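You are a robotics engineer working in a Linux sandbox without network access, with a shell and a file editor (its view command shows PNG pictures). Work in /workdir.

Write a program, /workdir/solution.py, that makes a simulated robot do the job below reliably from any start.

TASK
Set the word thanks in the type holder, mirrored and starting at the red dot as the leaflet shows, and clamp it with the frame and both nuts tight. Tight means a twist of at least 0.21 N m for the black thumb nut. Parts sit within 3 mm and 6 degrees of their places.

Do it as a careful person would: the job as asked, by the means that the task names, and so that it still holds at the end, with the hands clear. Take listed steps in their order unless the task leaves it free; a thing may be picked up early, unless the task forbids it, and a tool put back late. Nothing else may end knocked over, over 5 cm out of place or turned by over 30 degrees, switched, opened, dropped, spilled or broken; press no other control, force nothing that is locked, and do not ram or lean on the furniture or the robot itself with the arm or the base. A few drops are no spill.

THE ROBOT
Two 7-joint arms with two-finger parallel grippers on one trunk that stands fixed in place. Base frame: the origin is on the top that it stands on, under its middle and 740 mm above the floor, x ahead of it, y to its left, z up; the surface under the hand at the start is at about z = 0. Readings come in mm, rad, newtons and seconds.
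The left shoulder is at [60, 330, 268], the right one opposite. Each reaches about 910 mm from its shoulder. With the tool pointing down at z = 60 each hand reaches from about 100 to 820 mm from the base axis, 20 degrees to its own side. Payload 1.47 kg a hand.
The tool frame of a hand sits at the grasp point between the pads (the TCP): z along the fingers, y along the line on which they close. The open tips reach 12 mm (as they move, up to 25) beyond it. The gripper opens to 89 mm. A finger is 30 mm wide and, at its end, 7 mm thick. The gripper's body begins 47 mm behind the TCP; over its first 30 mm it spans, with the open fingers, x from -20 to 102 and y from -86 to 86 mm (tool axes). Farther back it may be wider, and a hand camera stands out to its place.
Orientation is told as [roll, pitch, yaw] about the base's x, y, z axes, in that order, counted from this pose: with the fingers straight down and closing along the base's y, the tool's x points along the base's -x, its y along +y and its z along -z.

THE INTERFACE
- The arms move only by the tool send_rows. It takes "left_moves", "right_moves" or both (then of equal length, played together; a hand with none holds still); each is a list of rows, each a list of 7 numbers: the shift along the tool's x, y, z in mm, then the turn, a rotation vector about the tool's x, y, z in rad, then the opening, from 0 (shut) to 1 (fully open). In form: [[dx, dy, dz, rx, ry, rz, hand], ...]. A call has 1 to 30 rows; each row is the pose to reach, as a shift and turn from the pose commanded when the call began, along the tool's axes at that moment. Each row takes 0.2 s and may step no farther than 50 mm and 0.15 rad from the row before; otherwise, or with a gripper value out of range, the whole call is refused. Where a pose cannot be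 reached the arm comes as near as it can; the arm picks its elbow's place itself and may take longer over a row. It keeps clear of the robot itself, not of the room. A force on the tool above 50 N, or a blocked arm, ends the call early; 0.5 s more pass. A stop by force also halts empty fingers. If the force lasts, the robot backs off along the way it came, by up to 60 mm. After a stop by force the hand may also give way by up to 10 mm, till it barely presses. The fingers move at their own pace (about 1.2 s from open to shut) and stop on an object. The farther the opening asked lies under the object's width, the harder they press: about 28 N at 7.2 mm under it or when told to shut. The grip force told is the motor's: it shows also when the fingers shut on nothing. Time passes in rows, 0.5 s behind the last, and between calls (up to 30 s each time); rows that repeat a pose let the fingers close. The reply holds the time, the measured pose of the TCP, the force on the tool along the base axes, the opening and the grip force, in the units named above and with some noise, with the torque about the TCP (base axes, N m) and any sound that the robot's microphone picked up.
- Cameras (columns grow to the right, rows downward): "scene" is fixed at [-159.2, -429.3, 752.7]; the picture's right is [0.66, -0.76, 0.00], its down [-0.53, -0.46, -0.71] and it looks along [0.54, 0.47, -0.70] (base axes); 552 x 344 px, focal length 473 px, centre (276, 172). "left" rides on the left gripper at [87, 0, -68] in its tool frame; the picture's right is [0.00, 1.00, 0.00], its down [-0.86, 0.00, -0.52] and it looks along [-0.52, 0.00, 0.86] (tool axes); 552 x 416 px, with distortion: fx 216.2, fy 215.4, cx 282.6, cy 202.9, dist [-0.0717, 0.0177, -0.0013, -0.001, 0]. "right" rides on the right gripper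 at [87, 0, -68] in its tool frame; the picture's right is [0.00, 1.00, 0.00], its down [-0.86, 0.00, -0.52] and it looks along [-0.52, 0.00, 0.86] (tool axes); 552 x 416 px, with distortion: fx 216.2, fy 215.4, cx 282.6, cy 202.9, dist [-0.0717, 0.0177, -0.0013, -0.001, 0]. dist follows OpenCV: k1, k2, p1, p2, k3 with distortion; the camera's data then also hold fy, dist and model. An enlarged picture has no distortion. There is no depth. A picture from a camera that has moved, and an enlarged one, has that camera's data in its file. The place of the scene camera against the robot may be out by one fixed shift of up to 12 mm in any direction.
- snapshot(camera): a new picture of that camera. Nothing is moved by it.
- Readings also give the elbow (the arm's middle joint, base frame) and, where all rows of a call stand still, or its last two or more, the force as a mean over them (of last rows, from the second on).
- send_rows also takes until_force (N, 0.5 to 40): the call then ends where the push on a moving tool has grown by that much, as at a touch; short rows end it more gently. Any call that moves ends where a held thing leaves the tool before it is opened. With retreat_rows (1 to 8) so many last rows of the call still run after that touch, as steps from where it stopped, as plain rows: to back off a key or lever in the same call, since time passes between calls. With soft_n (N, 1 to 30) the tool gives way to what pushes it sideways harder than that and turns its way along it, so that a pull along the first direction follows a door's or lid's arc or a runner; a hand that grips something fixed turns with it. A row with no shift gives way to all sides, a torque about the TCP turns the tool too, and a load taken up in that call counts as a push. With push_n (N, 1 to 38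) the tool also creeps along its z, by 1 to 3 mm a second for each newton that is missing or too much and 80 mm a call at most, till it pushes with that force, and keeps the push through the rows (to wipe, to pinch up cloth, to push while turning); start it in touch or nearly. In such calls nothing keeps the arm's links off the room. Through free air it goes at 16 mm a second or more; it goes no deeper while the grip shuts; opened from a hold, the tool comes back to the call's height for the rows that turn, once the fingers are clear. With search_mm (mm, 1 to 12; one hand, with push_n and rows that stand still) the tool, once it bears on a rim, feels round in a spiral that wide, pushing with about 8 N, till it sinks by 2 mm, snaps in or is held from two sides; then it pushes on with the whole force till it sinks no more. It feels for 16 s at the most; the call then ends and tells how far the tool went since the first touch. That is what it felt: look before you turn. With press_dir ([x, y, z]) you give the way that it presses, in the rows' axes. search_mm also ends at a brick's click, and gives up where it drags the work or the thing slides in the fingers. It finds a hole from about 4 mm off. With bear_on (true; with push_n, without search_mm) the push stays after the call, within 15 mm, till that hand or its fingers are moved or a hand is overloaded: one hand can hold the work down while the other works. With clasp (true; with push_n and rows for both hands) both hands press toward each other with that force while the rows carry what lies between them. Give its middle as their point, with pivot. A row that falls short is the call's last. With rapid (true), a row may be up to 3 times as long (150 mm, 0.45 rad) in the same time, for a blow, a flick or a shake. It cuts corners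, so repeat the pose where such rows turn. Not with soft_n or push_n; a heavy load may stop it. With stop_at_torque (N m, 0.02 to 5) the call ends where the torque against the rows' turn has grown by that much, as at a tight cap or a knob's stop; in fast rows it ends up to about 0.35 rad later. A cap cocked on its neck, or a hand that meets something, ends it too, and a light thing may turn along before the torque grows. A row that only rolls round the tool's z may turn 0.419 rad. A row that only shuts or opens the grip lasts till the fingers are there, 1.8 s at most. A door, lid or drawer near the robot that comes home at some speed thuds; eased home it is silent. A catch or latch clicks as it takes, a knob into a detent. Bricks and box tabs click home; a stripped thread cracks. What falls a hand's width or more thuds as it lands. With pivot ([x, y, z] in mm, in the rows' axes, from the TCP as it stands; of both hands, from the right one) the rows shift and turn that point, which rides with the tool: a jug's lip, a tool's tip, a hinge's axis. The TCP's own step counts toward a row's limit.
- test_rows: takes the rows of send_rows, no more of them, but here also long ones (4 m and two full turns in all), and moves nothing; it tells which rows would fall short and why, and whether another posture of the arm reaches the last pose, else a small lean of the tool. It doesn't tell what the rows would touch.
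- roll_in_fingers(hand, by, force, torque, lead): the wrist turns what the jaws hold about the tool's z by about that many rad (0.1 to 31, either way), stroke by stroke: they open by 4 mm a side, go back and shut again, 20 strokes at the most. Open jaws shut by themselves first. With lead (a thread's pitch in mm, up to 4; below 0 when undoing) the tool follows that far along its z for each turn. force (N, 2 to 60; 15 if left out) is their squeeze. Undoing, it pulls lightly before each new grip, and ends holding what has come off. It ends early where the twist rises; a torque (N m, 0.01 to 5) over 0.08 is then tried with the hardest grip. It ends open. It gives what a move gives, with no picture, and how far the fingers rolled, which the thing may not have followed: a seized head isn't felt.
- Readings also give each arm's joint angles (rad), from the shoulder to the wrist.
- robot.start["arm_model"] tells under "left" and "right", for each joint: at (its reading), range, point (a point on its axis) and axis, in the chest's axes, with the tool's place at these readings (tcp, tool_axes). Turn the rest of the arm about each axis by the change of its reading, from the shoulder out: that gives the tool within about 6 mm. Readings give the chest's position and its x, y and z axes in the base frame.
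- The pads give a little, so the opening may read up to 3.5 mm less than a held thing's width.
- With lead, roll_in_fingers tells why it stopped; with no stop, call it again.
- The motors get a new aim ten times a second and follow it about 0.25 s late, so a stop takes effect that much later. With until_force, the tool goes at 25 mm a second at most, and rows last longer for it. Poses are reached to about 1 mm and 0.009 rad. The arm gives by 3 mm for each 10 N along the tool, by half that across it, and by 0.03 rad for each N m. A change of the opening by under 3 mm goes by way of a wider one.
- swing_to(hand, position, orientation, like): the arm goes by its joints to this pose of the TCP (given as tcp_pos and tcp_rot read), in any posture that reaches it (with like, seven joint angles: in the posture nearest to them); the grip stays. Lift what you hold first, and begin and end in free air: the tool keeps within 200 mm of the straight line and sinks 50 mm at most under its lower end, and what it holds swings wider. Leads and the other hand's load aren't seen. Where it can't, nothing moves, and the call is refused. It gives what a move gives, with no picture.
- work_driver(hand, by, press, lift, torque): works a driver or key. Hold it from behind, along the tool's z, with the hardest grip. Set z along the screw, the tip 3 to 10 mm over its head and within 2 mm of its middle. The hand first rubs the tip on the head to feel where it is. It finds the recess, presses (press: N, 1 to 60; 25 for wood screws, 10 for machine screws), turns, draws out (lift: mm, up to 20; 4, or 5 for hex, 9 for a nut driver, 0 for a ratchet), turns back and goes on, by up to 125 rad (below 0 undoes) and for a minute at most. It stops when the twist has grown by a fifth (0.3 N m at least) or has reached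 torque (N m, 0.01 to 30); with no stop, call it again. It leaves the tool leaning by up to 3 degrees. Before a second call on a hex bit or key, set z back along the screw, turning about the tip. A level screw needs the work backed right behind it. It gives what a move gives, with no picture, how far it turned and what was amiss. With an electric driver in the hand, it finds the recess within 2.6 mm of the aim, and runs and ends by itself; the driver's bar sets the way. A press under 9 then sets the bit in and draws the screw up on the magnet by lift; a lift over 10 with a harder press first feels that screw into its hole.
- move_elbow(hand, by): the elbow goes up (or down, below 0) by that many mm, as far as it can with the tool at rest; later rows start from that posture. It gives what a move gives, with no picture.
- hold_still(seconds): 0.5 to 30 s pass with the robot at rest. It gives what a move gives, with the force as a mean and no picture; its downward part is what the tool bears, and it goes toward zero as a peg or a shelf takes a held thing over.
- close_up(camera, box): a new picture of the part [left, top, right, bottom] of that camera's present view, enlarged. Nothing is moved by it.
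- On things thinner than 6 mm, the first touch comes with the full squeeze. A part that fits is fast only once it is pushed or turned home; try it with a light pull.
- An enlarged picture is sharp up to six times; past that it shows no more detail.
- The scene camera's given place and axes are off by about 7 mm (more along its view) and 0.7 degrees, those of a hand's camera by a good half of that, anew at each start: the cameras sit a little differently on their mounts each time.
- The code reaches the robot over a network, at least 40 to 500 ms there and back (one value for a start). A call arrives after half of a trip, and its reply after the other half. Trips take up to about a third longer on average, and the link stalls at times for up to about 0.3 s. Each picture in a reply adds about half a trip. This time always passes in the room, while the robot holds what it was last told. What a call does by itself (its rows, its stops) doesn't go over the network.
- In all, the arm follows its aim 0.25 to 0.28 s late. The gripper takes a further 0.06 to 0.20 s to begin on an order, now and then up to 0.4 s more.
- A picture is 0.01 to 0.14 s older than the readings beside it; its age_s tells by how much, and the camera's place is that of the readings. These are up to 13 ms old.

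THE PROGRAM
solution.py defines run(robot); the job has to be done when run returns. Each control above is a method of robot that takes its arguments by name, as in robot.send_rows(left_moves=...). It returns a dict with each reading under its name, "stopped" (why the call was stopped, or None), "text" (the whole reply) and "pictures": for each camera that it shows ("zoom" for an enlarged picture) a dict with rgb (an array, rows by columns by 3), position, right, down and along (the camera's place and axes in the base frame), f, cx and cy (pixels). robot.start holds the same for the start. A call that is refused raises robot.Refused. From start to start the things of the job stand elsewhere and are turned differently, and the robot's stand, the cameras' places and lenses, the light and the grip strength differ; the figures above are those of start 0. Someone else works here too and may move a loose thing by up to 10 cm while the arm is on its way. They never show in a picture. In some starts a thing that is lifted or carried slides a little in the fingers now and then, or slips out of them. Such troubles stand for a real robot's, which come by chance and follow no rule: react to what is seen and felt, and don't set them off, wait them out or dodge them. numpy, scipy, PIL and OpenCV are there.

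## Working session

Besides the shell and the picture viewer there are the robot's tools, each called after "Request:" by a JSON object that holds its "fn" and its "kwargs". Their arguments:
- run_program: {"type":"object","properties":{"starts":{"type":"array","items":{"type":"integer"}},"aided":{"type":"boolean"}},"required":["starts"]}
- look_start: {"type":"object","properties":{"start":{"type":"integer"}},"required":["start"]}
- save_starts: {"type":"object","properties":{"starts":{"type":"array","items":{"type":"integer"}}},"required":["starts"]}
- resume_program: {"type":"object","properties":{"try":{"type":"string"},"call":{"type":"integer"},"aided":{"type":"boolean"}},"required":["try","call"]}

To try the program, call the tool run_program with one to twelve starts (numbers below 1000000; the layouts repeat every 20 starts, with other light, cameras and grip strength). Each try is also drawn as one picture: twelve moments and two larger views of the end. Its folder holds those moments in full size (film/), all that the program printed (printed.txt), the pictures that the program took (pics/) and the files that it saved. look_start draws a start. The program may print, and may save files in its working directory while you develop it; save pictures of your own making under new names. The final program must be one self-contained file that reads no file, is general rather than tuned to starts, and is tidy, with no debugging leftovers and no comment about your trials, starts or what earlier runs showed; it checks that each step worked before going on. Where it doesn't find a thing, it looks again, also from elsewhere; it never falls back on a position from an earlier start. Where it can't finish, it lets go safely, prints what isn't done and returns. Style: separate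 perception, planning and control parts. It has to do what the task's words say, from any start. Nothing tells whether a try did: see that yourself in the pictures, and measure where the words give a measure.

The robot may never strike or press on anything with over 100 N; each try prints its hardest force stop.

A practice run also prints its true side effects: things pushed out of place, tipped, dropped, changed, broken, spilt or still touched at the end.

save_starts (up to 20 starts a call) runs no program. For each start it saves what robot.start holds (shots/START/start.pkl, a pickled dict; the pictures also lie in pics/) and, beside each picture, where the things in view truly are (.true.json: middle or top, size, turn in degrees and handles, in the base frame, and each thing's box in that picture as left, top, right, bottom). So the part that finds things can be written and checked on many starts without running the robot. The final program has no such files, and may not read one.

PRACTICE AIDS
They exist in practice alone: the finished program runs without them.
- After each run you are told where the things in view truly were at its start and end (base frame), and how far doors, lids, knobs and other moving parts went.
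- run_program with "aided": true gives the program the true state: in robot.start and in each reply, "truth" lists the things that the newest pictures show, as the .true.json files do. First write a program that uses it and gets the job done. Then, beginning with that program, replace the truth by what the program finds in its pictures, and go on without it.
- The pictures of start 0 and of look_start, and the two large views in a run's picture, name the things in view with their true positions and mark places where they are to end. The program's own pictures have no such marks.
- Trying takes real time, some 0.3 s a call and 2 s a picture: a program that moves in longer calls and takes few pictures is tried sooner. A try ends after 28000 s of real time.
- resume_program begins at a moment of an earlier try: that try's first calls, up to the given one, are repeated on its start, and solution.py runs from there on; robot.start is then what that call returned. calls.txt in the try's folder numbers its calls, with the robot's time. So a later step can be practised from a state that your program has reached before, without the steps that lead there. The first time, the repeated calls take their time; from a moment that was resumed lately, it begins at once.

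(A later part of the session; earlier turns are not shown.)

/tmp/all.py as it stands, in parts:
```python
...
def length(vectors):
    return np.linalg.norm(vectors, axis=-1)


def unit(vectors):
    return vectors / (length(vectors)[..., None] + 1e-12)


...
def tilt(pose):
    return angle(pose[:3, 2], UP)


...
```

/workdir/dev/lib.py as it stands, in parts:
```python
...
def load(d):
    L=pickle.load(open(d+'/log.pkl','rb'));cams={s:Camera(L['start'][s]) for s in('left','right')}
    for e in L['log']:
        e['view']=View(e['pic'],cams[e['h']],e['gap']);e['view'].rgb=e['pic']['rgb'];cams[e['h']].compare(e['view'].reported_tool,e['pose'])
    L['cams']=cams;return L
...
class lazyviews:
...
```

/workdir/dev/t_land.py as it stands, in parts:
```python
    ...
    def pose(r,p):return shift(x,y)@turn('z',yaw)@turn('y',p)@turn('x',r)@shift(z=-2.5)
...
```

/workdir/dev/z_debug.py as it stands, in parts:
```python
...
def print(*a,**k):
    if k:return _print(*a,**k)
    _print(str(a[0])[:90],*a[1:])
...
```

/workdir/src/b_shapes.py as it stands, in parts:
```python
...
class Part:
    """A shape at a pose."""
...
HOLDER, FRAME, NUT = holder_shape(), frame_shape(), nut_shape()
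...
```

```bash
cd /workdir; grep -E "SEE (inspect|find_fr)|TRUTH.*frame" runs/049_start0/log.txt | grep frame | cut -c1-200 | tail -30; cat dev/seen.py dev/lib.py
```

```text
620   SEE inspect frame -0.05 [318.   21.5  37.5   3.4  -7.6  92.7] tilt 7.5 cpu 3.1
621   SEE inspect frame -0.06 [318.4 -25.7  28.  -13.9  14.8  91.3] tilt 18.2 cpu 3.0
622   SEE inspect frame -0.10 [317.1 -21.2  48.   -5.9   7.4  91.7] tilt 8.5 cpu 2.7
623   SEE inspect frame -0.12 [314.9  10.9  47.7  11.3  14.3  88.1] tilt 16.5 cpu 3.1
624   SEE inspect frame -0.07 [324.6 -26.4  20.9 -16.   12.9  90.4] tilt 18.5 cpu 3.3
625   SEE inspect frame -0.03 [318.9   8.7  14.8   0.   -0.5  91.5] tilt 0.5 cpu 3.2
626   SEE inspect frame -0.08 [314.5  22.2  50.9  -3.3  -0.1 -89.1] tilt 3.0 cpu 3.0
627   SEE inspect frame -0.09 [315.9 -16.4  28.7  -5.9   3.7 -88.3] tilt 6.3 cpu 3.0
628   SEE inspect frame 0.15 [329.5   7.   28.4  -0.6  -1.6 -88.3] tilt 1.6 cpu 2.7
629   SEE inspect frame 0.08 [328.6  -6.2  35.2   3.3  -7.5 -91.6] tilt 7.3 cpu 3.1
642   SEE inspect frame 0.07 [332.   10.4  47.2 -45.  -50.   79.4] tilt 61.3 cpu 3.3
643   SEE inspect frame 0.12 [330.7 -15.7  27.8 -19.6  20.8  90.7] tilt 25.6 cpu 3.1
644   SEE inspect frame 0.03 [314.1   7.8  19.3  -5.6  -0.5  91.9] tilt 5.1 cpu 3.2
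645   SEE inspect frame 0.02 [319.1   0.2  31.4   4.1   0.2  91.2] tilt 3.6 cpu 2.8
646   SEE inspect frame 0.85 [339.4   0.3  40.9  52.1  53.9  79.6] tilt 68.0 cpu 3.0 ('err', array([0.7, 0.4, 0.8]))
655   SEE inspect frame 0.81 [335.1   0.6  47.1  57.   50.8  87.2] tilt 67.9 cpu 0.4 ('err', array([-3.6,  0.6,  7.1]))
674   SEE inspect frame 0.81 [333.   -2.6  55.6  39.9  57.3  63.4] tilt 65.7 cpu 0.3 ('err', array([-5.8, -2.6, 15.6]))
689   SEE inspect frame 0.84 [341.8   1.2  43.7  50.2  55.4  80.3] tilt 67.8 cpu 2.7 ('err', array([3.1, 1.4, 3.7]))
694   SEE inspect frame 0.80 [336.9 -13.1  46.3  57.6  48.7  89.5] tilt 66.6 cpu 3.1
709   SEE inspect frame 0.80 [342.4   0.3  36.   46.7  52.4  75.6] tilt 64.5 cpu 3.3 ('err', array([ 3.7,  0.4, -3.9]))
728   SEE inspect frame 0.90 [342.2  -3.1  36.   49.   51.1  80.1] tilt 64.3 cpu 3.0 ('err', array([ 3.5, -3. , -3.9]))
745   SEE inspect frame 0.75 [338.8   0.7  39.1  54.7  51.4  81.8] tilt 67.7 cpu 2.7 ('err', array([ 0.1,  0.7, -1. ]))
755   SEE inspect frame 0.79 [333.6 -13.   54.   48.4  52.7  76.7] tilt 65.5 cpu 0.3
769   SEE inspect frame 0.86 [338.    2.4  40.5  52.2  53.6  79.8] tilt 67.8 cpu 2.9 ('err', array([-0.6,  2.5,  0.5]))
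781   SEE inspect frame 0.96 [337.8  -4.5  42.1  53.   53.5  79.5] tilt 68.4 cpu 0.4 ('err', array([-0.8, -4.5,  2. ]))
785   SEE inspect frame 0.95 [333.4 -17.5  52.1  51.6  54.8  76.6] tilt 68.8 cpu 0.4
802   SEE inspect frame 0.79 [331.2   8.7  56.2  60.4  49.   91.7] tilt 68.2 cpu 0.3 ('err', array([-7.5,  8.8, 16.1]))
818   SEE inspect frame 0.91 [340.3   0.   41.3  52.   52.1  79.8] tilt 66.8 cpu 3.3 ('err', array([1.6, 0. , 1.3]))
824   SEE inspect frame 0.96 [334.7  -4.2  50.9  47.5  53.6  75. ] tilt 65.8 cpu 0.3 ('err', array([-4. , -4.2, 10.9]))
842   SEE inspect frame 0.78 [340.3   0.6  38.6  52.2  50.7  83.4] tilt 65.5 cpu 2.9 ('err', array([ 1.5,  0.6, -1.4]))
import sys,pickle,cv2,numpy as np
# seen.py rundir n... | who
S=pickle.load(open(sys.argv[1]+'/seen.pkl','rb'));a=sys.argv[2:]
ims=[cv2.resize(cv2.imdecode(s['jpg'],1),(480,362),interpolation=cv2.INTER_AREA) for s in S if str(s['n']) in a or s['who'] in a][:12]
c=min(4,len(ims))
while len(ims)%c:ims.append(ims[0]*0)
cv2.imwrite('/workdir/dev/m.png',np.vstack([np.hstack(ims[k:k+c]) for k in range(0,len(ims),c)]))
import glob,pickle,sys,os
for f in sorted(glob.glob('/workdir/src/*.py')): exec(compile(open(f).read(),f,'exec'))
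np.set_printoptions(precision=2,suppress=True,linewidth=170)
def load(d):
    L=pickle.load(open(d+'/log.pkl','rb'));cams={s:Camera(L['start'][s]) for s in('left','right')}
    for e in L['log']:
        e['view']=View(e['pic'],cams[e['h']],e['gap']);e['view'].rgb=e['pic']['rgb'];cams[e['h']].compare(e['view'].reported_tool,e['pose'])
    L['cams']=cams;return L
def draw(view,parts=(),text='',hand=False,sc=1):
    im=np.ascontiguousarray(view.rgb if hasattr(view,'rgb') else view.colours.astype(np.uint8)).copy()
    if sc!=1:im=cv2.resize(im,None,fx=sc,fy=sc,interpolation=cv2.INTER_CUBIC)
    for k,p in enumerate(parts):
        pl,_,w=facing_edges(p,view.eye)
        for (u,v),ww in zip((view.pixels(moved(p.pose,pl))+.5)*sc-.5,w):
            if abs(u)+abs(v)<1e4:cv2.circle(im,(int(u*16),int(v*16)),14,[(255,0,0),(0,255,0),(0,0,255),(255,0,255)][k%4] if ww>.45 else (0,255,255),-1,cv2.LINE_AA,4)
    if hand:
        for s in hand_shape(round(view.gap)).solids:
            c=moved(view.tool,s.corners)
            if (moved(inverse(view.pose),c)[:,2]>10).all():cv2.polylines(im,[cv2.convexHull(np.int32(view.pixels(c)*sc))],True,(0,255,0))
    cv2.putText(im,text,(4,16),0,0.55,(255,0,0),2);return im
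def mont(ims,cols,w=460,out='/workdir/dev/m.png'):
    ims=[cv2.resize(i,(w,int(w*417/552)),interpolation=cv2.INTER_AREA) for i in ims]
    while len(ims)%cols:ims.append(ims[0]*0)
    cv2.imwrite(out,np.vstack([np.hstack(ims[k:k+cols]) for k in range(0,len(ims),cols)])[...,::-1])
DATA=sorted(glob.glob('/workdir/runs/00[89]_*'),key=lambda d:int(d.split('start')[1]))
def loadcal(d):
    L=load(d);f=d+'/mounts.pkl'
    if not os.path.exists(f):
        for s in('left','right'):calibrate([e['view'] for e in L['log'] if e['tag']=='fingers' and e['h']==s])
        pickle.dump({s:c.mount for s,c in L['cams'].items()},open(f,'wb'))
    for s,m in pickle.load(open(f,'rb')).items():L['cams'][s].mount=m
    return L
def smalls(L):
    for e in L['log']:
        if 'letter' in e['tag'] or 'nut' in e['tag']:
            v=e['view'];t=min([t for t in L['truth'] if t['name']==e['tag']],key=lambda t:length(v.pixels(np.array(t['centre']))-v.size/2))
            if length(v.eye-t['centre'])<330:yield v,t,(NUT if 'nut' in t['name'] else TYPES[t['name'].split()[1].upper()])
def views(d):
    import types
    V=pickle.load(open(d+'/views.pkl','rb'));fs=sorted(glob.glob(d+'/pics/*zoom*.png'),key=lambda f:int(os.path.basename(f).split('_')[0]));o={}
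    for v,f in zip(V,fs):
        p=dict(v['pic'],rgb=cv2.imread(f)[...,::-1]);w=View(p,types.SimpleNamespace(mount=v['mount'],offset=v['offset']),v['gap']);w.rgb=p['rgb'];o[v['n']]=w
    return o
def offline(start,board):
    "Job with fake robot, scene from truth-ish board (x,y)"
    import types
    r=types.SimpleNamespace(Refused=KeyError,start=pickle.load(open('/workdir/shots/%d/start.pkl'%start,'rb')));j=Job(r);j.scene.board=Part(BOARD,shift(*board));return j
def put(hand,pose):
    hand.reading=dict(hand.reading);s=hand.side;hand.aim=pose
    hand.reading[s+'_tcp_pos']=pose[:3,3];hand.reading[s+'_tcp_rot']=Rotation.from_matrix((pose@DOWN)[:3,:3]).as_euler('xyz');hand.reading[s+'_joint angles']=hand.arm.solve(pose)
def restore(run,n,tag=None):
    "Job at a dumped state"
    import types
    D=pickle.load(open('/workdir/runs/'+run+'/states.pkl','rb'));S=[s for s in D['states'] if s['n']==n and (tag is None or tag in s['tag'])][-1]
    SH={s.name:s for s in[*TYPES.values(),NUT,FRAME,HOLDER,BOARD]};P=lambda p:p and Part(SH[p[0]],p[1])
    j=Job(types.SimpleNamespace(start=D['start'],Refused=KeyError));sc=j.scene;sc.board=P(S['board']);sc.holder=P(S['holder']);sc.loose=[P(p) for p in S['loose']]
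    for k,p in S['seated']:sc.fill(SEATS[k],P(p).carried(sc.holder.pose))
    for h,d in zip(j.hands,S['hands']):h.aim,h.load,h.opening,h.reading=d['aim'],P(d['load']),d['opening'],d['reading']
    if 'part' in S:S['part']=min(sc.loose,key=lambda p:apart(p.pose,S['part'][1])[0])
    return j,S
SHAPES={s.name:s for s in[*TYPES.values(),NUT,FRAME,HOLDER,BOARD]}
def setview(e):
    import types
    p=dict(e['pic'],rgb=cv2.imread(e['file'])[...,::-1]);w=View(p,types.SimpleNamespace(mount=e['mount'],offset=e['offset']),e['gap']);w.rgb=p['rgb'];return w
def dataset(*who):return [e for e in pickle.load(open('/workdir/dev/set.pkl','rb')) if not who or e['who'] in who]
class lazyviews:
    def __init__(s,run):
        d='/workdir/runs/'+run;V=pickle.load(open(d+'/views.pkl','rb'));fs=sorted(glob.glob(d+'/pics/*zoom*.png'),key=lambda f:int(os.path.basename(f).split('_')[0]))
        s.E={v['n']:dict(v,file=f) for v,f in zip(V,fs)}
    def __getitem__(s,n):return setview(s.E[n])
    def wide(s):return [n for n,e in s.E.items() if e['pic']['f']<230]
```

```bash
cd /workdir/dev; python3 seen.py ../runs/049_start0 646 655 674 689 694 709 745 755 781 785 802 824; cp m.png m1.png;  grep -E "SEE (inspect|find_fr)|TRUTH.*frame" ../runs/049_start4/log.txt | grep frame | cut -c1-200 | head -30; python3 seen.py ../runs/049_start4 267 275 292 296 311 325 393 411 451 467 486 503
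```

```text
29   SEE inspect frame 0.94 [458.8 -14.2  18.    0.   -0.   90.4] tilt 0.0 cpu 0.2 ('err', array([-0.2, -0.2, -0.5]))
240   SEE inspect frame 0.82 [459.3 -14.   18.    0.    0.   90.3] tilt 0.0 cpu 0.4 ('err', array([ 0.3,  0. , -0.5]))
249 TRUTH blue clamp frame [389. -19.  46.] yaw -87.0 tilt 50
265   SEE inspect frame 0.03 [358.9   1.2  69.1  -3.8  51.8  69.3] tilt 48.5 cpu 3.0
266   SEE inspect frame -0.07 [370.1 -18.5  14.8   7.7  -7.9  93.1] tilt 9.9 cpu 2.6
267   SEE inspect frame 0.63 [382.2 -20.7  78.5  42.2  62.1  64.7] tilt 70.4 cpu 2.6 ('err', array([-4.4, -1.5, 33.4]))
275   SEE inspect frame 0.91 [389.4 -18.5  48.9  36.3  40.7  87.2] tilt 49.0 cpu 3.4 ('err', array([2.3, 0.7, 4.5]))
292   SEE inspect frame 0.95 [387.6 -21.8  45.4  37.   38.9  87.7] tilt 48.2 cpu 3.1 ('err', array([ 0.5, -2.7,  1. ]))
296   SEE inspect frame 0.77 [395.6  -4.8  38.2  32.3  37.3  83.5] tilt 44.8 cpu 3.0
311   SEE inspect frame 0.76 [385.6 -18.7  42.8  30.5  33.5  89.2] tilt 40.6 cpu 3.5 ('err', array([-1.8,  0.4, -1.3]))
325   SEE inspect frame 0.80 [401.2 -16.6  38.3  33.5  31.   96.7] tilt 40.1 cpu 0.4
333   SEE inspect frame 0.19 [401.7 -18.2  55.   38.7  51.3  89.8] tilt 57.1 cpu 3.2
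348   SEE inspect frame 0.77 [397.2 -16.4  20.4  43.8  48.   82.5] tilt 58.9 cpu 2.9 ('err', array([ 10.3,   2.8, -24.3]))
360   SEE inspect frame -0.06 [372.6  -1.3  17.5  58.6  61.2  87.5] tilt 74.9 cpu 2.6
361   SEE inspect frame 0.14 [380.5 -13.6  54.7  -2.8  22.7  88.9] tilt 20.6 cpu 2.6 ('err', array([-8. ,  6. , 11.1]))
362   SEE inspect frame -0.09 [370.2 -44.3  27.4 -12.1   9.2  92.6] tilt 13.6 cpu 3.1
363   SEE inspect frame -0.08 [371.4   4.5  39.    8.   -8.7  93.6] tilt 10.5 cpu 3.2
364   SEE inspect frame 0.24 [392.3  37.3  56.   49.1  66.   67.6] tilt 76.5 cpu 3.2
365   SEE inspect frame 0.04 [382.5  33.1  19.1 -11.6  11.4  87.9] tilt 14.7 cpu 3.0
366   SEE inspect frame -0.07 [392.2 -90.   61.9  51.7  60.   81.3] tilt 71.4 cpu 3.4
367   SEE inspect frame 0.20 [387.1 -73.7  20.2   2.6  -0.9  93.5] tilt 2.4 cpu 2.9
368   SEE inspect frame 0.04 [385.1 -34.1  41.6 -12.9  -4.7  88.5] tilt 12.4 cpu 2.9
369   SEE inspect frame 0.08 [383.9 -10.4  29.8   6.   -2.4  95.6] tilt 5.8 cpu 2.8 ('err', array([ -4.9,   8.4, -13.7]))
370   SEE inspect frame -0.10 [368.8 -36.3  48.3   2.5   5.4  93. ] tilt 5.3 cpu 3.4
371   SEE inspect frame -0.07 [370.1  -6.5  36.9  -3.9 -10.8  91.4] tilt 10.3 cpu 3.0
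384   SEE inspect frame 0.89 [386.1 -19.1  46.7  38.5  40.9  86.5] tilt 50.5 cpu 3.0 ('err', array([-1. , -0. ,  2.3]))
393   SEE inspect frame 0.78 [386.2 -14.2  45.6  39.7  38.2  91.5] tilt 48.9 cpu 2.7 ('err', array([-1. ,  4.9,  1.2]))
411   SEE inspect frame 0.77 [387.9 -25.4  46.5  36.3  36.7  90.2] tilt 46.0 cpu 3.7 ('err', array([ 0.7, -6.3,  2.2]))
418   SEE inspect frame -0.15 [384.8  -9.   55.4  29.1  26.2  94.8] tilt 34.6 cpu 4.1 ('err', array([-2.7, 10. , 11.5]))
435   SEE inspect frame -0.05 [369.4 -21.   34.4   1.3  -6.1  94. ] tilt 5.6 cpu 3.2
```

View /workdir/dev/m1.png

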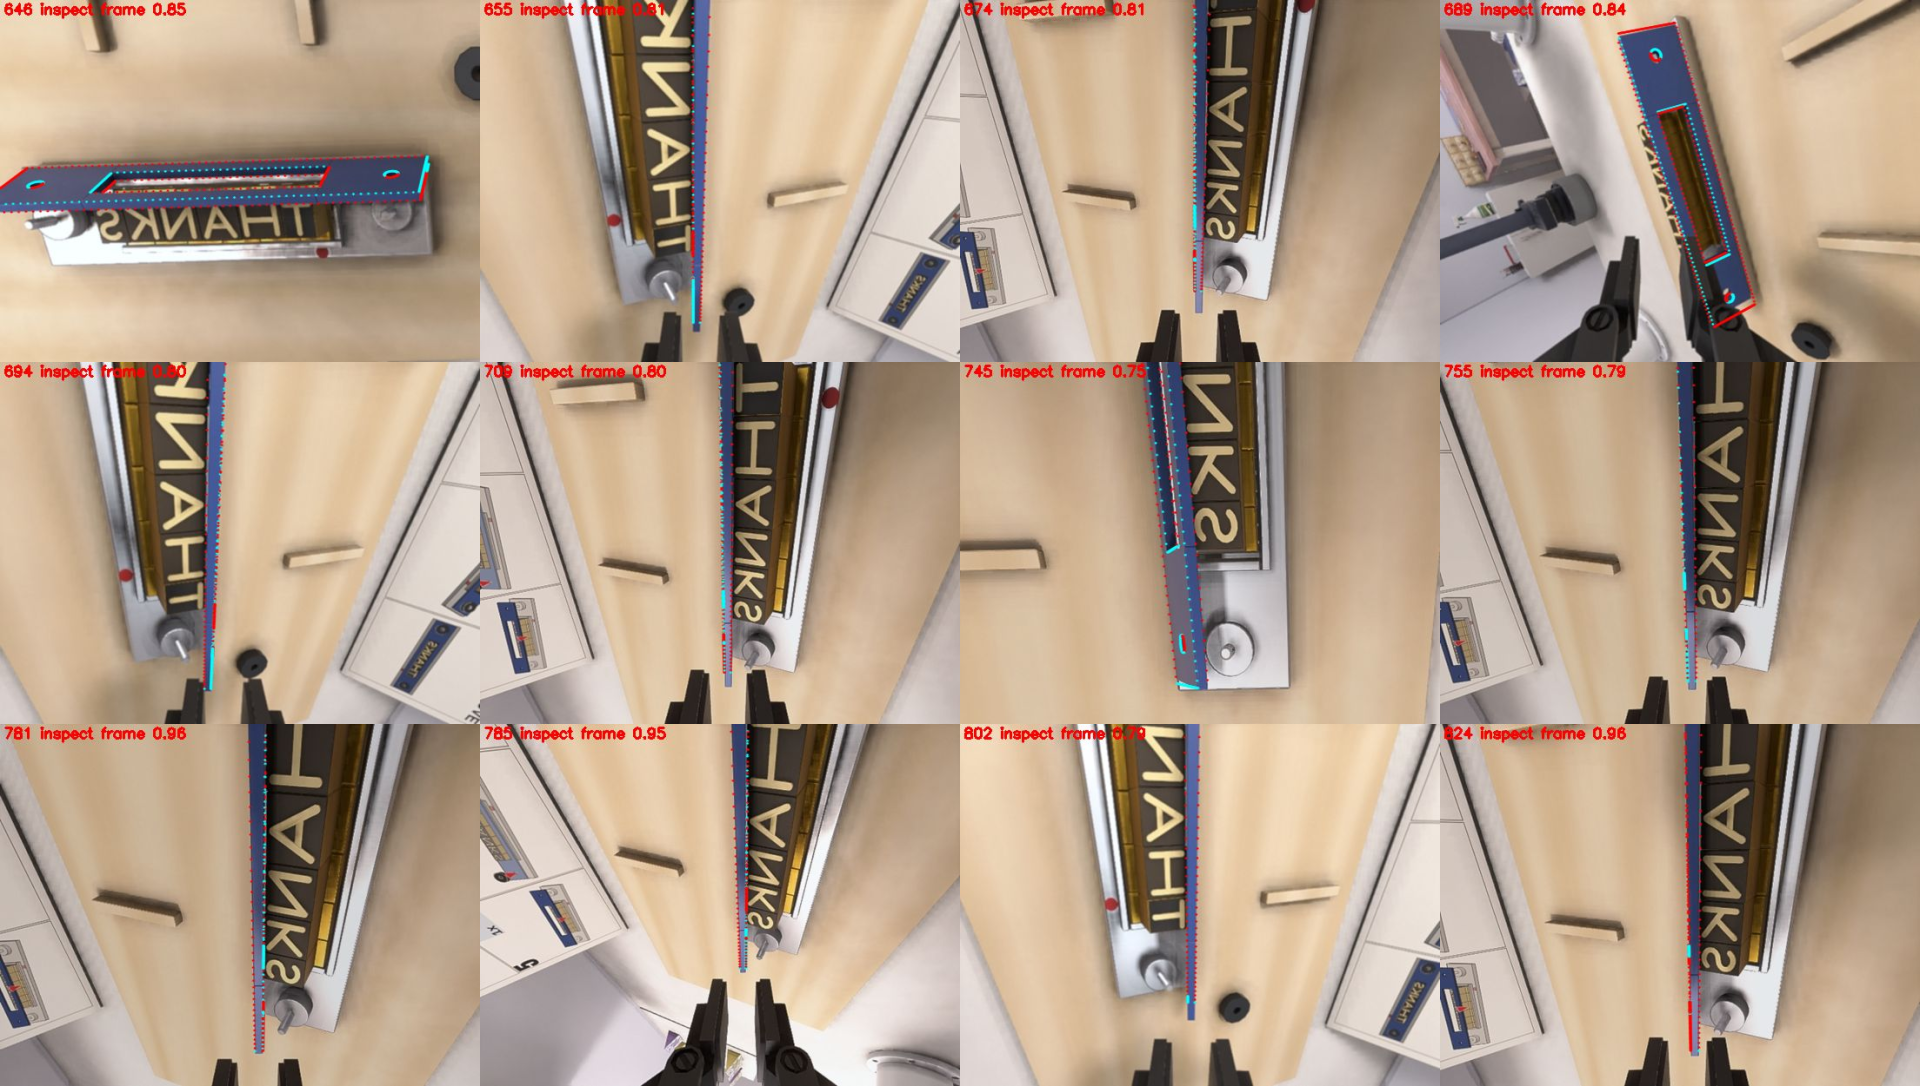

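View /workdir/dev/m.png

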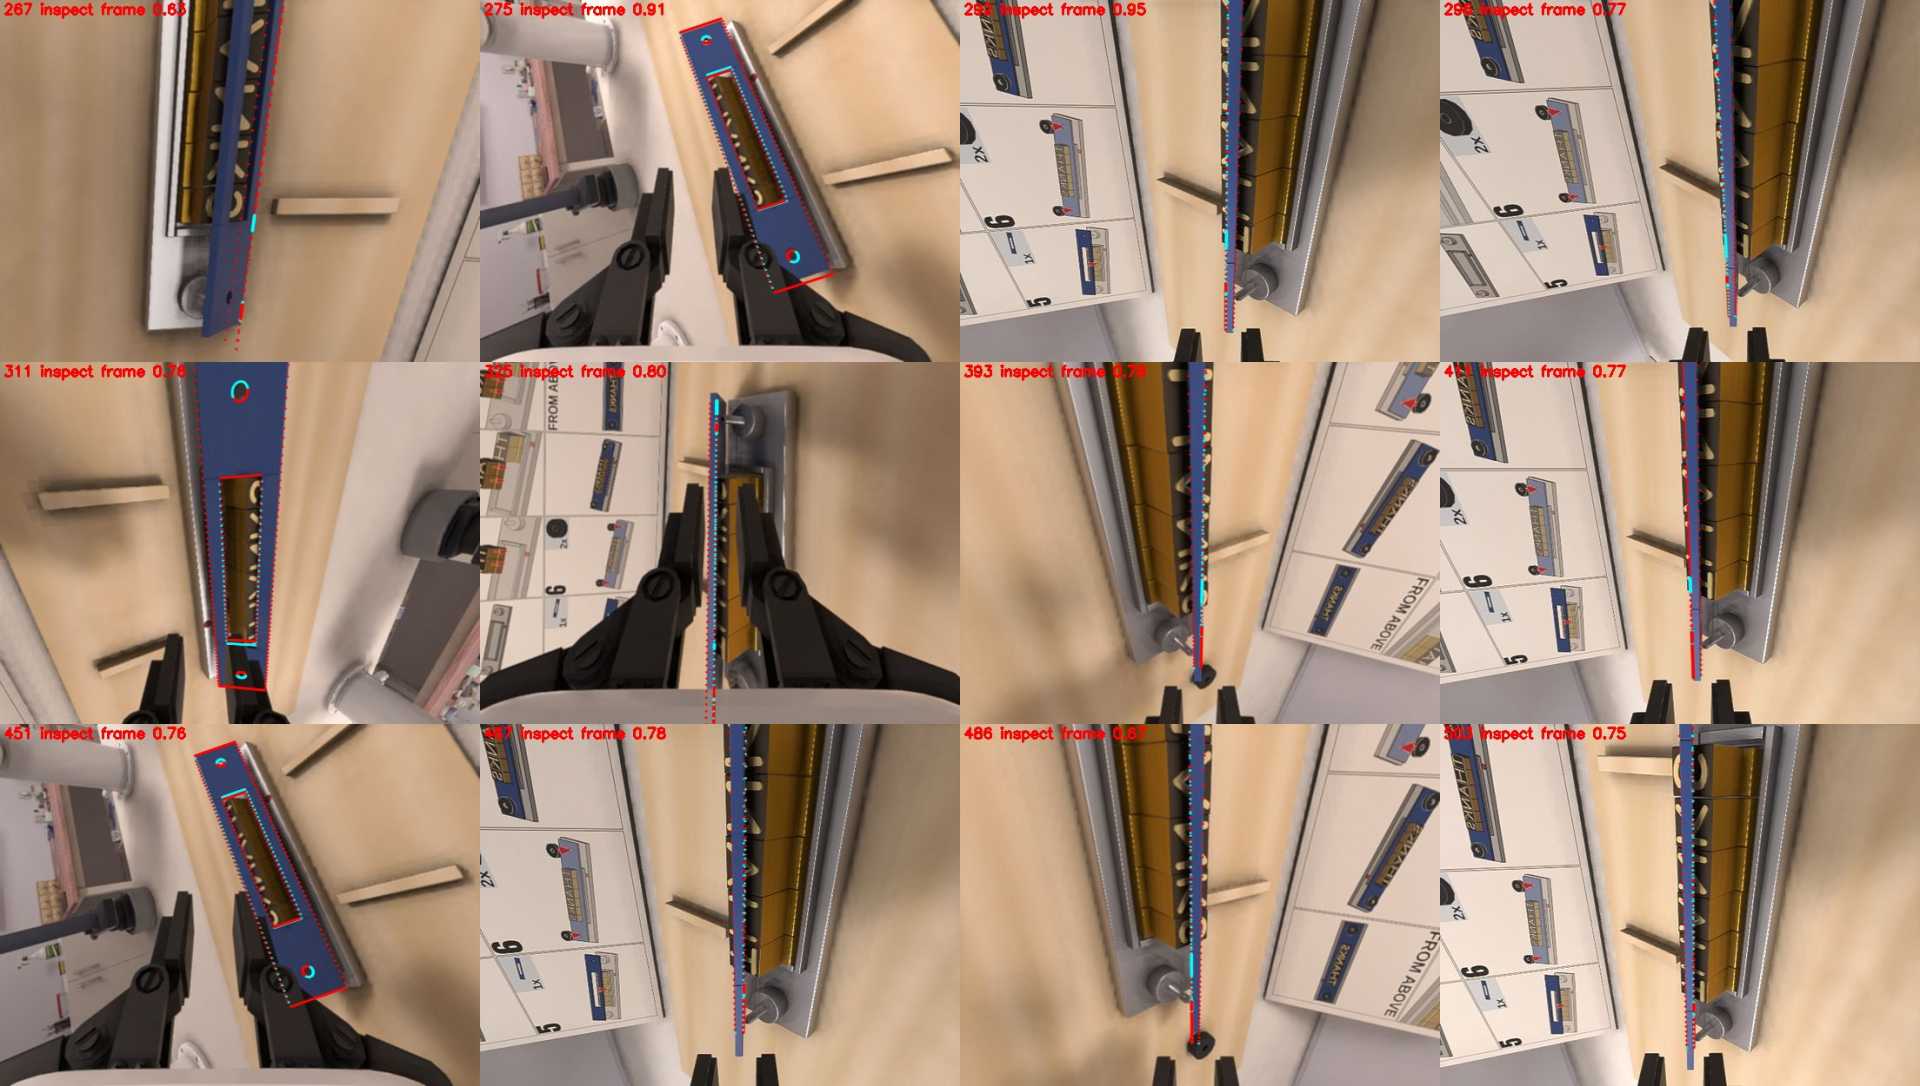

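```bash
cd /workdir/dev; cat > t_edge.py <<'E'
from lib import *
for s in (0,3,4,10):
    run='049_start%d'%s;S=pickle.load(open('../runs/%s/seen.pkl'%run,'rb'));V=lazyviews(run)
    D=pickle.load(open('../runs/%s/states.pkl'%run,'rb'))['states'];rows=[]
    for e in S:
        if e['who']=='inspect' and e['name']=='frame':
            st=[d for d in D if d['n']==e['n'] and d['tag']=='see']
            t=[t for t in st[-1]['truth'] if 'frame' in t['name']] if st else []
            if not t or (t[0].get('tilt') or 0)<40:continue
            v=V[e['n']];p=Part(FRAME,e['pose'])
            if e['q']>0.5:rows.append((abs(unit(v.eye-p.middle)@p.pose[:3,2]),e['n'],e['q'],length(v.eye-p.middle),p.middle-t[0]['centre'],tilt(p.pose)-t[0]['tilt']))
    print(s)
    for r in sorted(rows,key=itemgetter(0)):
        if r[0]>0.06 or r[3]>230:print('  facing %.2f n %d q %.2f d %.0f'%r[:4],r[4],'%.0f'%r[5])
E
python3 t_edge.py
```

```text
0
  facing 0.01 n 472 q 0.80 d 389 [-4.4  -0.55 10.97] -0
  facing 0.01 n 309 q 0.94 d 394 [-2.81 -2.6   7.59] -0
  facing 0.02 n 459 q 0.77 d 360 [ -1.83   2.81 -21.79] 13
  facing 0.22 n 745 q 0.75 d 340 [ 0.07  0.71 -0.96] -0
  facing 0.39 n 431 q 0.84 d 380 [0.55 0.3  1.2 ] 0
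  facing 0.39 n 646 q 0.85 d 380 [0.75 0.39 0.82] 0
  facing 0.85 n 554 q 0.89 d 195 [1.18 0.4  0.43] -1
  facing 0.85 n 769 q 0.86 d 199 [-0.64  2.47  0.48] -0
  facing 0.85 n 818 q 0.91 d 195 [1.6  0.03 1.32] -1
  facing 0.90 n 689 q 0.84 d 186 [3.15 1.4  3.65] -0
3
  facing 0.01 n 806 q 0.71 d 372 [  9.36 -49.87 -20.78] 17
  facing 0.24 n 608 q 0.95 d 376 [0.74 0.51 0.08] -0
  facing 0.25 n 829 q 0.79 d 381 [ 1.5   2.6  -5.07] -0
  facing 0.45 n 744 q 0.85 d 448 [-1.51 -2.32  0.48] 0
  facing 0.45 n 867 q 0.85 d 447 [-1.49 -2.08  0.69] 0
  facing 0.52 n 537 q 0.89 d 339 [0.16 2.5  0.57] -0
  facing 0.61 n 772 q 0.90 d 396 [-0.66 -0.13  0.42] 1
  facing 0.82 n 702 q 0.91 d 201 [0.09 0.61 0.16] -0
  facing 0.87 n 569 q 0.93 d 199 [-0.07  1.18  0.28] -0
  facing 0.90 n 652 q 0.91 d 194 [0.35 0.18 0.33] -0
4
  facing 0.01 n 443 q 0.65 d 307 [-3.72 -4.87 30.88] 21
  facing 0.01 n 267 q 0.63 d 305 [-4.42 -1.52 33.36] 20
  facing 0.01 n 348 q 0.77 d 434 [ 10.3    2.77 -24.3 ] 9
  facing 0.14 n 643 q 0.88 d 405 [-2.74  1.35  4.12] 1
  facing 0.53 n 384 q 0.89 d 363 [-0.96 -0.01  2.3 ] 1
  facing 0.90 n 311 q 0.76 d 174 [-1.82  0.38 -1.29] -9
  facing 0.95 n 451 q 0.76 d 205 [-0.62  1.82  0.57] -1
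  facing 0.95 n 275 q 0.91 d 201 [2.3  0.67 4.5 ] -1
10
  facing 0.01 n 681 q 0.81 d 373 [ 0.14 -6.32 -8.79] 8
  facing 0.01 n 382 q 0.81 d 372 [ 0.37 -2.58 -8.77] 8
  facing 0.01 n 483 q 0.81 d 373 [ 0.34 -2.52 -9.33] 8
  facing 0.01 n 600 q 0.80 d 376 [  0.99  -9.65 -10.66] 8
  facing 0.26 n 554 q 0.59 d 317 [  2.22 -10.67  12.83] 6
  facing 0.28 n 470 q 0.54 d 339 [ 3.31 -0.77 -8.96] 5
  facing 0.38 n 668 q 0.54 d 361 [  2.91  -3.28 -30.72] -1
  facing 0.43 n 613 q 0.73 d 385 [-3.14 -1.64 -3.21] 0
  facing 0.43 n 500 q 0.74 d 386 [-3.14 -2.01 -3.98] 0
  facing 0.43 n 399 q 0.75 d 385 [-3.01 -1.83 -3.83] 0
  facing 0.47 n 445 q 0.88 d 444 [-1.1   1.23  0.37] 1
  facing 0.47 n 514 q 0.88 d 444 [-0.79  0.68  0.42] 1
  facing 0.47 n 627 q 0.88 d 444 [-0.91  0.96  0.48] 1
  facing 0.92 n 565 q 0.92 d 196 [1.69 0.41 0.94] -1
```

```bash
cd /workdir; cat src/a_base.py src/b_shapes.py
```

```text
"""Sets the word THANKS in a type holder and clamps it with the frame and two thumb nuts.

Perception fits edge models of the parts to enlarged pictures of the hand cameras.
Planning picks views, grips and paths that the arms reach and that touch nothing else.
Control moves the hands by sight and touch and checks each step before the next one.
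Lengths are in mm, forces in N; poses are 4 x 4 matrices in the base frame.
"""
import copy
import heapq
import itertools
from collections import Counter
from contextlib import suppress
from dataclasses import dataclass
from functools import cached_property, lru_cache, partial
from operator import itemgetter

import cv2
import numpy as np
from scipy.spatial import KDTree
from scipy.spatial.transform import Rotation


class Setback(Exception):
    """A step did not work; it may be tried again after a new look."""


class NoWay(Setback):
    """No free way leads to a pose; the hand has not set out."""


# ======================================================================================
# Rigid motions
# ======================================================================================

def rigid(axes=np.eye(3), origin=(0, 0, 0)):
    pose = np.eye(4)
    pose[:3, :3], pose[:3, 3] = axes, origin
    return pose


def shift(x=0.0, y=0.0, z=0.0):
    return rigid(origin=(x, y, z))


def spin(vector):
    """The rotation matrix of a rotation vector."""
    return cv2.Rodrigues(np.asarray(vector, float))[0]


def turn(axis, degrees):
    return rigid(spin(np.radians(degrees) * np.eye(3)["xyz".index(axis)]))


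def yaws(step, span=360):
    return [turn("z", yaw) for yaw in np.arange(0, span, step)]


def inverse(pose):
    return rigid(pose[:3, :3].T, -pose[:3, :3].T @ pose[:3, 3])


def moved(pose, points):
    return np.asarray(points, float) @ pose[:3, :3].T + pose[:3, 3]


def from_step(step):
    """The pose of six numbers: a shift and a rotation vector."""
    return rigid(spin(step[3:]), step[:3])


def to_step(pose):
    return np.r_[pose[:3, 3], Rotation.from_matrix(pose[:3, :3]).as_rotvec()]


def between(first, second, share):
    return first @ from_step(share * to_step(inverse(first) @ second))


def length(vectors):
    return np.linalg.norm(vectors, axis=-1)


def unit(vectors):
    return vectors / (length(vectors)[..., None] + 1e-12)


def angle(first, second):
    return np.degrees(np.arccos(np.clip(np.dot(first, second), -1, 1)))


def apart(first, second):
    """The distance (mm) and the angle (degrees) between two poses."""
    step = to_step(inverse(first) @ second)
    return length(step[:3]), np.degrees(length(step[3:]))


def near(first, second, distance, degrees):
    return bool(np.all(np.array(apart(first, second)) < (distance, degrees)))


UP = np.array([0.0, 0.0, 1.0])
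DOWN = turn("y", 180)  # the tool's axes at orientation zero


def tilt(pose):
    return angle(pose[:3, 2], UP)


def heading(pose):
    """The turn about the vertical that a nearly level pose has."""
    return turn("z", np.degrees(np.arctan2(pose[1, 0], pose[0, 0])))


# ======================================================================================
# The shapes of the parts and of the hand
# ======================================================================================

class Solid:
    """A convex prism over a counter-clockwise polygon."""

    def __init__(self, polygon, bottom, top):
        sides = unit(np.roll(polygon, -1, 0) - polygon)[:, ::-1] * (1, -1)
        self.normals = np.r_[at_height(sides, 0), [UP, -UP]]
        self.offsets = np.r_[(sides * polygon).sum(1), top, -bottom]
        self.corners = np.r_[at_height(polygon, bottom), at_height(polygon, top)]

    def placed(self, pose):
        solid = copy.copy(self)
        solid.normals, solid.corners = self.normals @ pose[:3, :3].T, moved(pose, self.corners)
        solid.offsets = self.offsets + solid.normals @ pose[:3, 3]
        return solid

    def heights(self, points):
        """For each point, how far it lies outside each face."""
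        return (self.normals @ points.T).T - self.offsets

    def distance(self, points):
        return self.heights(points).max(-1)

    def hides(self, points, eye, margin):
        """Which of the points cannot be seen from the eye."""
        heights = self.heights(points)
        rates = self.heights(eye) - heights
        crossings = (margin - heights) / np.where(rates == 0, 1e-9, rates)
        enters = np.where(rates < 0, crossings, 0).max(1).clip(0)
        return enters < np.where(rates >= 0, crossings, 1).min(1).clip(max=1)

    def cloud(self):
        """Points on the solid's skin."""
        spacing = np.clip(np.ptp(self.corners, axis=0).max() / 8, 4, 12)
        spans = zip(self.corners.min(0), self.corners.max(0))
        points = grid(*(np.linspace(a, b, int((b - a) / spacing) + 2) for a, b in spans))
        return np.r_[self.corners, points[abs(self.distance(points) + 1) < 1.01]]


def grid(*axes):
    return np.stack(np.meshgrid(*axes, indexing="ij"), -1).reshape(-1, len(axes)).astype(float)


def at_height(points, z):
    return np.c_[points, np.full(len(points), float(z))]


def rectangle(half_x, half_y, x=0.0, y=0.0):
    return np.array([(-1, -1), (1, -1), (1, 1), (-1, 1)]) * (half_x, half_y) + (x, y)


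def ring(radius, sides, x=0.0, y=0.0):
    angles = (np.arange(sides) + 0.5) * 2 * np.pi / sides
    return np.c_[x + radius * np.cos(angles), y + radius * np.sin(angles)]


def edge(start, end, spacing, outward=UP, rounding=0.0, crease=1.0):
    """Samples of an edge: place, direction, outward diagonal, radius of its rounding and
    its weight where it shows as a crease rather than as an outline."""
    start, end = np.array(start, float), np.array(end, float)
    count = max(1, round(length(end - start) / spacing))
    places = start + (np.arange(count)[:, None] + 0.8) / (count + 0.6) * (end - start)
    return np.c_[places, np.tile(np.r_[unit(end - start), outward, rounding, crease], (count, 1))]


def rim(polygon, z, spacings, rounding=0.0, crease=1.0, facing=1):
    """The edges round a level face; a clockwise polygon is a hole."""
    corners = at_height(polygon, z)
    return np.vstack([edge(a, b, spacing, unit(np.cross(unit(b - a), UP) + facing * UP), rounding, crease)
                      for a, b, spacing in zip(corners, np.roll(corners, -1, 0), np.resize(spacings, len(corners)))])


def uprights(polygon, bottom, top, spacing, rounding=0.0, crease=0.3):
    outward = unit(unit(polygon - np.roll(polygon, 1, 0)) + unit(polygon - np.roll(polygon, -1, 0)))
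    return np.vstack([edge((*corner, bottom), (*corner, top), spacing, (*out, 0), rounding, crease)
                      for corner, out in zip(polygon, outward)])


class Shape:
    """A part in its own frame: solids, edges to fit, dabs of colour and the number of turns about z in which
    it looks the same. A dab is (colour, places, normal); the shorter its normal, the more squarely it must be seen."""

    def __init__(self, name, solids, edges=(), dabs=(), symmetry=1):
        self.name, self.solids, self.dabs, self.symmetry = name, solids, dabs, symmetry
        self.edges = np.vstack([np.zeros((0, 11)), *edges])
        corners = np.vstack([solid.corners for solid in solids] or [self.edges[:, :3]])
        self.corners = grid(*zip(corners.min(0), corners.max(0)))
        self.middle = self.corners.mean(0)
        self.radius = length(self.corners[0] - self.middle)

    @cached_property
    def cloud(self):
        return np.vstack([solid.cloud() for solid in self.solids])


@dataclass(eq=False)
class Part:
    """A shape at a pose."""

    shape: Shape
    pose: np.ndarray

    @property
    def middle(self):
        return moved(self.pose, self.shape.middle)

    @property
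    def corners(self):
        return moved(self.pose, self.shape.corners)

    @property
    def cloud(self):
        return moved(self.pose, self.shape.cloud)

    @property
    def lowest(self):
        return self.cloud[:, 2].min()

    def distance(self, points):
        local = moved(inverse(self.pose), points)
        return np.min([solid.distance(local) for solid in self.shape.solids], 0)

    def hides(self, points, eye, margin):
        back = inverse(self.pose)
        points, eye = moved(back, points), moved(back, eye)
        return np.any([solid.hides(points, eye, margin) for solid in self.shape.solids], 0)

    def carried(self, motion):
        return Part(self.shape, motion @ self.pose)

    def twins(self):
        """The same part in each of its equivalent poses."""
        return [Part(self.shape, self.pose @ yaw) for yaw in yaws(360 / self.shape.symmetry)]


def most_like(pose, parts):
    """The part that is turned the least from a pose."""
    return min(parts, key=lambda part: apart(part.pose, pose)[1])


def clearance(body, obstacles):
    """The least distance of a body from the table and the obstacles, up to 30 mm."""
    points = body.cloud
    least = min(30.0, points[:, 2].min())
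    for obstacle in obstacles:
        close = points[length(points - obstacle.middle) < obstacle.shape.radius + 30]
        least = obstacle.distance(close).min(initial=least)
    return least


def joined(name, parts):
    """One shape made of several parts."""
    edges = []
    for part in parts:
        places, along, outward, rest = np.split(part.shape.edges, (3, 6, 9), 1)
        edges.append(np.c_[moved(part.pose, places), along @ part.pose[:3, :3].T, outward @ part.pose[:3, :3].T, rest])
    return Shape(name, [solid.placed(part.pose) for part in parts for solid in part.shape.solids], edges)


# A type: x across the letter, y toward the letter's top, z from its foot to its face.
WORD = "THANKS"
TYPE_WIDTH = dict(T=18.0, H=24.0, A=22.5, N=21.0, K=19.5, S=16.5)
TYPE_DEPTH, TYPE_HEIGHT, LETTER_HEIGHT = 22.0, 34.0, 35.2
FOOT_DEPTH, FOOT_HEIGHT = 32.0, 12.0
STROKE_RADIUS = 1.39
S_BOW = [(-4.1, 5.9), (-2.3, 7.3), (0, 7.75), (2.4, 7.25), (4.1, 5.8), (4.7, 3.8), (3.95, 1.8), (2, 0.45)]
STROKES = dict(
    T=[[(-6.5, 7.7), (6.5, 7.7)], [(0, 7.7), (0, -7.7)]],
    H=[[(-8.5, -7.7), (-8.5, 7.7)], [(8.5, -7.7), (8.5, 7.7)], [(-8.5, 0), (8.5, 0)]],
    A=[[(-7.7, -7.7), (0, 7.7), (7.7, -7.7)], [(-5, -2.4), (5, -2.4)]],
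    N=[[(-7, 7.7), (-7, -7.7), (7, 7.7), (7, -7.7)]],
    K=[[(6.25, 7.7), (6.25, -7.7)], [(6.25, -1.4), (-6.25, 7.7)], [(1.9, 1.8), (-6.25, -7.7)]],
    S=[S_BOW + [(-x, -y) for x, y in S_BOW[::-1]]])


def type_shape(letter):
    half = TYPE_WIDTH[letter] / 2
    body, foot = rectangle(half, TYPE_DEPTH / 2), rectangle(half, FOOT_DEPTH / 2)
    strokes = [at_height(np.array(pair), LETTER_HEIGHT)
               for line in STROKES[letter] for pair in zip(line, line[1:])]

    def off_strokes(points):
        return np.min([length((points - a - np.outer(((points - a) @ (b - a) / length(b - a) ** 2)
                                                     .clip(0, 1), b - a))[:, :2]) for a, b in strokes], 0)

    outline = np.vstack([edge(a + side, b + side, 1.2) for a, b in strokes
                         for side in np.outer((-1, 1), np.cross(unit(b - a), UP)) * STROKE_RADIUS])
    face = grid(np.arange(1.2 - half, half - 1, 1.2), np.arange(-9.6, 10, 1.2), [LETTER_HEIGHT])
    dabs = [("cream", face[off_strokes(face) < 0.8], UP),
            ("black", face[off_strokes(face) > 2.4][::2] - (0, 0, 0.6), UP),
            ("brass", grid((-6, -2, 2, 6), np.arange(-14, 15, 4), [0]), -UP)]
    for side in (-1, 1):
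        dabs += [("brass", grid([side * half], (-8, -3, 3, 8), np.arange(3, 32, 4)), (side, 0, 0)),
                 ("brass", grid((-6, -2, 2, 6), [side * TYPE_DEPTH / 2], (16, 21, 26, 31)), (0, side, 0))]
    edges = [outline[off_strokes(outline[:, :3]) > STROKE_RADIUS - 0.1],
             rim(body, TYPE_HEIGHT, 2, 0.5), uprights(body, FOOT_HEIGHT, TYPE_HEIGHT, 2, 0.5),
             rim(foot, FOOT_HEIGHT, 2, 0.5, 0.3), uprights(foot, 0, FOOT_HEIGHT, 2, 0.5),
             rim(foot, 0, 2, 0.5, 0.3, facing=-1)]
    return Shape(f"letter {letter}", [Solid(body, 0, TYPE_HEIGHT), Solid(foot, 0, FOOT_HEIGHT)], edges, dabs,
                 symmetry=2 if letter in "HNS" else 1)


# The holder: x toward the end with the red dot, y toward the letters' tops, z from its underside.
PLATE_TOP, WALL_TOP, BOSS_TOP, STUD_TOP, STUD_X = 12.0, 20.0, 24.0, 43.0, 100.0
RED_DOT = np.array([52.3, -26.0, 12.3])
POCKET_LENGTH = 123.1


def holder_shape():
    edges = [rim(rectangle(119.5, 29.5), PLATE_TOP, 4), rim(rectangle(67.2, 21.2), WALL_TOP, 4),
             rim(rectangle(63.3, 18), WALL_TOP, 2.5),
             rim(rectangle(POCKET_LENGTH / 2, 16.25)[::-1], WALL_TOP - 1.75, 3, crease=0.3)]
    solids = [Solid(rectangle(120, 30), 0, PLATE_TOP)]
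    for side in (-1, 1):
        x = side * STUD_X
        edges += [rim(ring(11.65, 36, x), BOSS_TOP, 3), rim(ring(2, 24, x), STUD_TOP, 3)]
        solids += [Solid(ring(12, 12, x), 0, BOSS_TOP), Solid(ring(3.2, 8, x), 0, STUD_TOP),
                   Solid(rectangle(67.5, 1.6, y=side * 19.9), 0, WALL_TOP),
                   Solid(rectangle(1.95, 21.5, x=side * 65.55), 0, WALL_TOP)]
    return Shape("holder", solids, edges, [("steel", grid(np.arange(-80, 81, 10), (-26, 26), [PLATE_TOP]), UP)])


FRAME_WIDTH, FRAME_HEIGHT = 44.0, 5.0


def frame_shape():
    outer, window = rectangle(118, FRAME_WIDTH / 2), rectangle(62.8, 12)[::-1]
    edges, solids = [], []
    for polygon in (outer, window, ring(3.7, 60, -STUD_X)[::-1], ring(3.7, 60, STUD_X)[::-1]):
        edges += [rim(polygon, FRAME_HEIGHT, (4, 0.6), 0.4, 0.3), rim(polygon, 0, (4, 0.6), 0.4, 0.2, facing=-1)]
    for side in (-1, 1):
        solids += [Solid(rectangle(118, 5, y=side * 17), 0, FRAME_HEIGHT),
                   Solid(rectangle(27.6, 22, x=side * 90.4), 0, FRAME_HEIGHT)]
    ends = np.outer((-1, 1), (64.8, 94.3, 105.7, 116)).ravel()
    dabs = [("blue", grid(np.arange(-110, 111, 20), (-17, 17), [FRAME_HEIGHT]), UP),
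            ("blue", grid(ends, (-1.5, -0.5, 0.5, 1.5), [FRAME_HEIGHT]), UP)]
    dabs += [("blue", grid(np.arange(-115, 116, 2), [side * FRAME_WIDTH / 2], [FRAME_HEIGHT / 2]), (0, 0.35 * side, 0))
             for side in (-1, 1)]
    return Shape("frame", solids, edges, dabs, symmetry=2)


NUT_FLATS, NUT_HEIGHT, COLLAR_RADIUS, COLLAR_HEIGHT = 27.1, 14.0, 10.0, 3.0
THREAD_LENGTH, THREAD_PITCH = 6.0, 1.0  # above its thread a nut slides freely on the stud


def nut_shape():
    outer, collar, bore = ring(NUT_FLATS / 2 / np.cos(np.pi / 12), 12), ring(COLLAR_RADIUS, 24), ring(3.3, 12)[::-1]
    edges = [rim(outer, NUT_HEIGHT, 1.5, 0.8, 0.4), uprights(outer, 4, NUT_HEIGHT - 1, 1.5, crease=0),
             rim(bore, NUT_HEIGHT - 0.3, 2, crease=0.7), rim(outer, COLLAR_HEIGHT, 2, 0.8, 0.4, facing=-1),
             rim(collar, 0, 2.5, crease=0.4, facing=-1)]
    dabs = [("black", at_height(ring(9, 12), z), normal) for z, normal in ((0, -UP), (NUT_HEIGHT, UP))]
    dabs += [("black", np.array([(*corner, 7.0)]), unit(np.r_[corner, 0])) for corner in outer]
    solids = [Solid(outer, COLLAR_HEIGHT, NUT_HEIGHT), Solid(collar, 0, NUT_HEIGHT)]
    return Shape("nut", solids, edges, dabs, symmetry=12)


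BOARD_HALF, BOARD_TOP, RAIL_TOP = np.array([145.0, 300.0]), 8.0, 18.0


def board_shape():
    outline = rectangle(*BOARD_HALF)
    return Shape("board", [Solid(outline, 0, BOARD_TOP)], [rim(outline, BOARD_TOP, 8)])


def surroundings_shape():
    """Round the board: the frame's rails, the leaflet, two walls and the wall shelves."""
    leaflet = Solid(rectangle(60, 310, x=60), -50, 290).placed(shift(x=158) @ turn("y", 18))
    solids = [leaflet, Solid(rectangle(50, 900, x=410), 0, 900), Solid(rectangle(900, 50, y=-670), 0, 900)]
    for side in (-1, 1):
        solids += [Solid(rectangle(37, 6, 85, side * 60), 0, RAIL_TOP),
                   Solid(rectangle(140, 200, 240, side * 525), 310, 520)]
    return Shape("surroundings", solids)


TYPES = {letter: type_shape(letter) for letter in WORD}
HOLDER, FRAME, NUT = holder_shape(), frame_shape(), nut_shape()
BOARD, SURROUNDINGS = board_shape(), surroundings_shape()
COLLAR = Shape("collar", [], [rim(ring(COLLAR_RADIUS, 24), 0, 1.5, facing=-1)])

# Where the parts belong, in the holder's frame.
ROW_LENGTH = sum(TYPE_WIDTH.values())
LETTER_SEATS = [Part(TYPES[letter], shift(ROW_LENGTH / 2 - end + TYPE_WIDTH[letter] / 2, 0, PLATE_TOP))
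                for letter, end in zip(WORD, np.cumsum([TYPE_WIDTH[letter] for letter in WORD]))]
FRAME_SEAT = Part(FRAME, shift(z=BOSS_TOP))
NUT_SEATS = [Part(NUT, shift(side * STUD_X, 0, BOSS_TOP + FRAME_HEIGHT)) for side in (1, -1)]
SEATS = [*LETTER_SEATS, FRAME_SEAT, *NUT_SEATS]

FULL_GAP, FINGER_HALF = 89.0, 16.0
FINGER_GAPS = (0, 22, 44.7, 66.6, 88.8)


def tip_reach(gap):
    """How far the finger tips stand beyond the TCP."""
    return float(np.interp(gap, FINGER_GAPS, (24.02, 24.85, 23.19, 19.12, 11.86)))


def finger_outline(gap):
    """The edges of the fingers that the hand's own camera sees against the background."""
    pad, tip = gap / 2 + np.interp(gap, FINGER_GAPS, (-0.92, 0.24, 0.53, 0.71, 0.81)), tip_reach(gap)
    lines = [((14.93, 2.7, 1.27), (14.93, 6.3, 1.27), 0.4), ((14.93, 6.97, 2.3), (14.93, 6.97, 13), 1),
             ((-11, 0, 0), (11, 0, 0), 1.5), ((-15.99, 0, 6), (-15.99, 0, 35), 1.5)]
    if gap < 30:
        lines += [((6.65, 10, 10.32), (6.65, 13, 10.32), 0.4), ((6.65, 14.09, 11.3), (6.65, 14.09, 25), 1.2)]
    return Shape("fingers", [], [edge(*[(x, side * (pad + out), tip - back) for x, out, back in ends], spacing)
                                 for *ends, spacing in lines for side in (-1, 1)])


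@lru_cache(maxsize=None)
def gripper_shape(gap):
    """The fingers, their links and the gripper's body, in the tool's frame."""
    tip = tip_reach(gap)
    blocks = [(FINGER_HALF, 0, 7.5, 0, 44), (8, 7, 15, 10, 44), (15, 5, 23, 32, 58), (15, 1, 32, 52, 70),
              (15, -5, 42, 62, 100)]
    solids = [Solid(rectangle(half, (far - near) / 2, y=side * (gap + near + far) / 2), tip - top, tip - end)
              for half, near, far, end, top in blocks for side in (-1, 1)]
    solids += [Solid(rectangle(20, 45), -77, -47), Solid(ring(59, 12), -160, -77)]
    return Shape("gripper", solids)


@lru_cache(maxsize=None)
def hand_shape(gap):
    """The gripper with its camera and the wrist."""
    solids = [Solid(rectangle(36, 23, x=78), -105, -72), Solid(rectangle(3, 23, x=103), -72, -55),
              Solid(ring(48, 8), -310, -160)]
    return Shape("hand", gripper_shape(gap).solids + solids)


def stand_shape(shoulders):
    """The trunk and the arms' columns."""
    solids = [Solid(ring(58, 12), 0, 100), Solid(rectangle(45, 22, x=45), 95, 122), Solid(ring(25, 8), 0, 900)]
    for x, y, z in shoulders:
        solids += [Solid(ring(70, 16, x + 10, y), 0, 50), Solid(ring(56, 12, x, y), 0, z + 50)]
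    return Shape("stand", solids)
```

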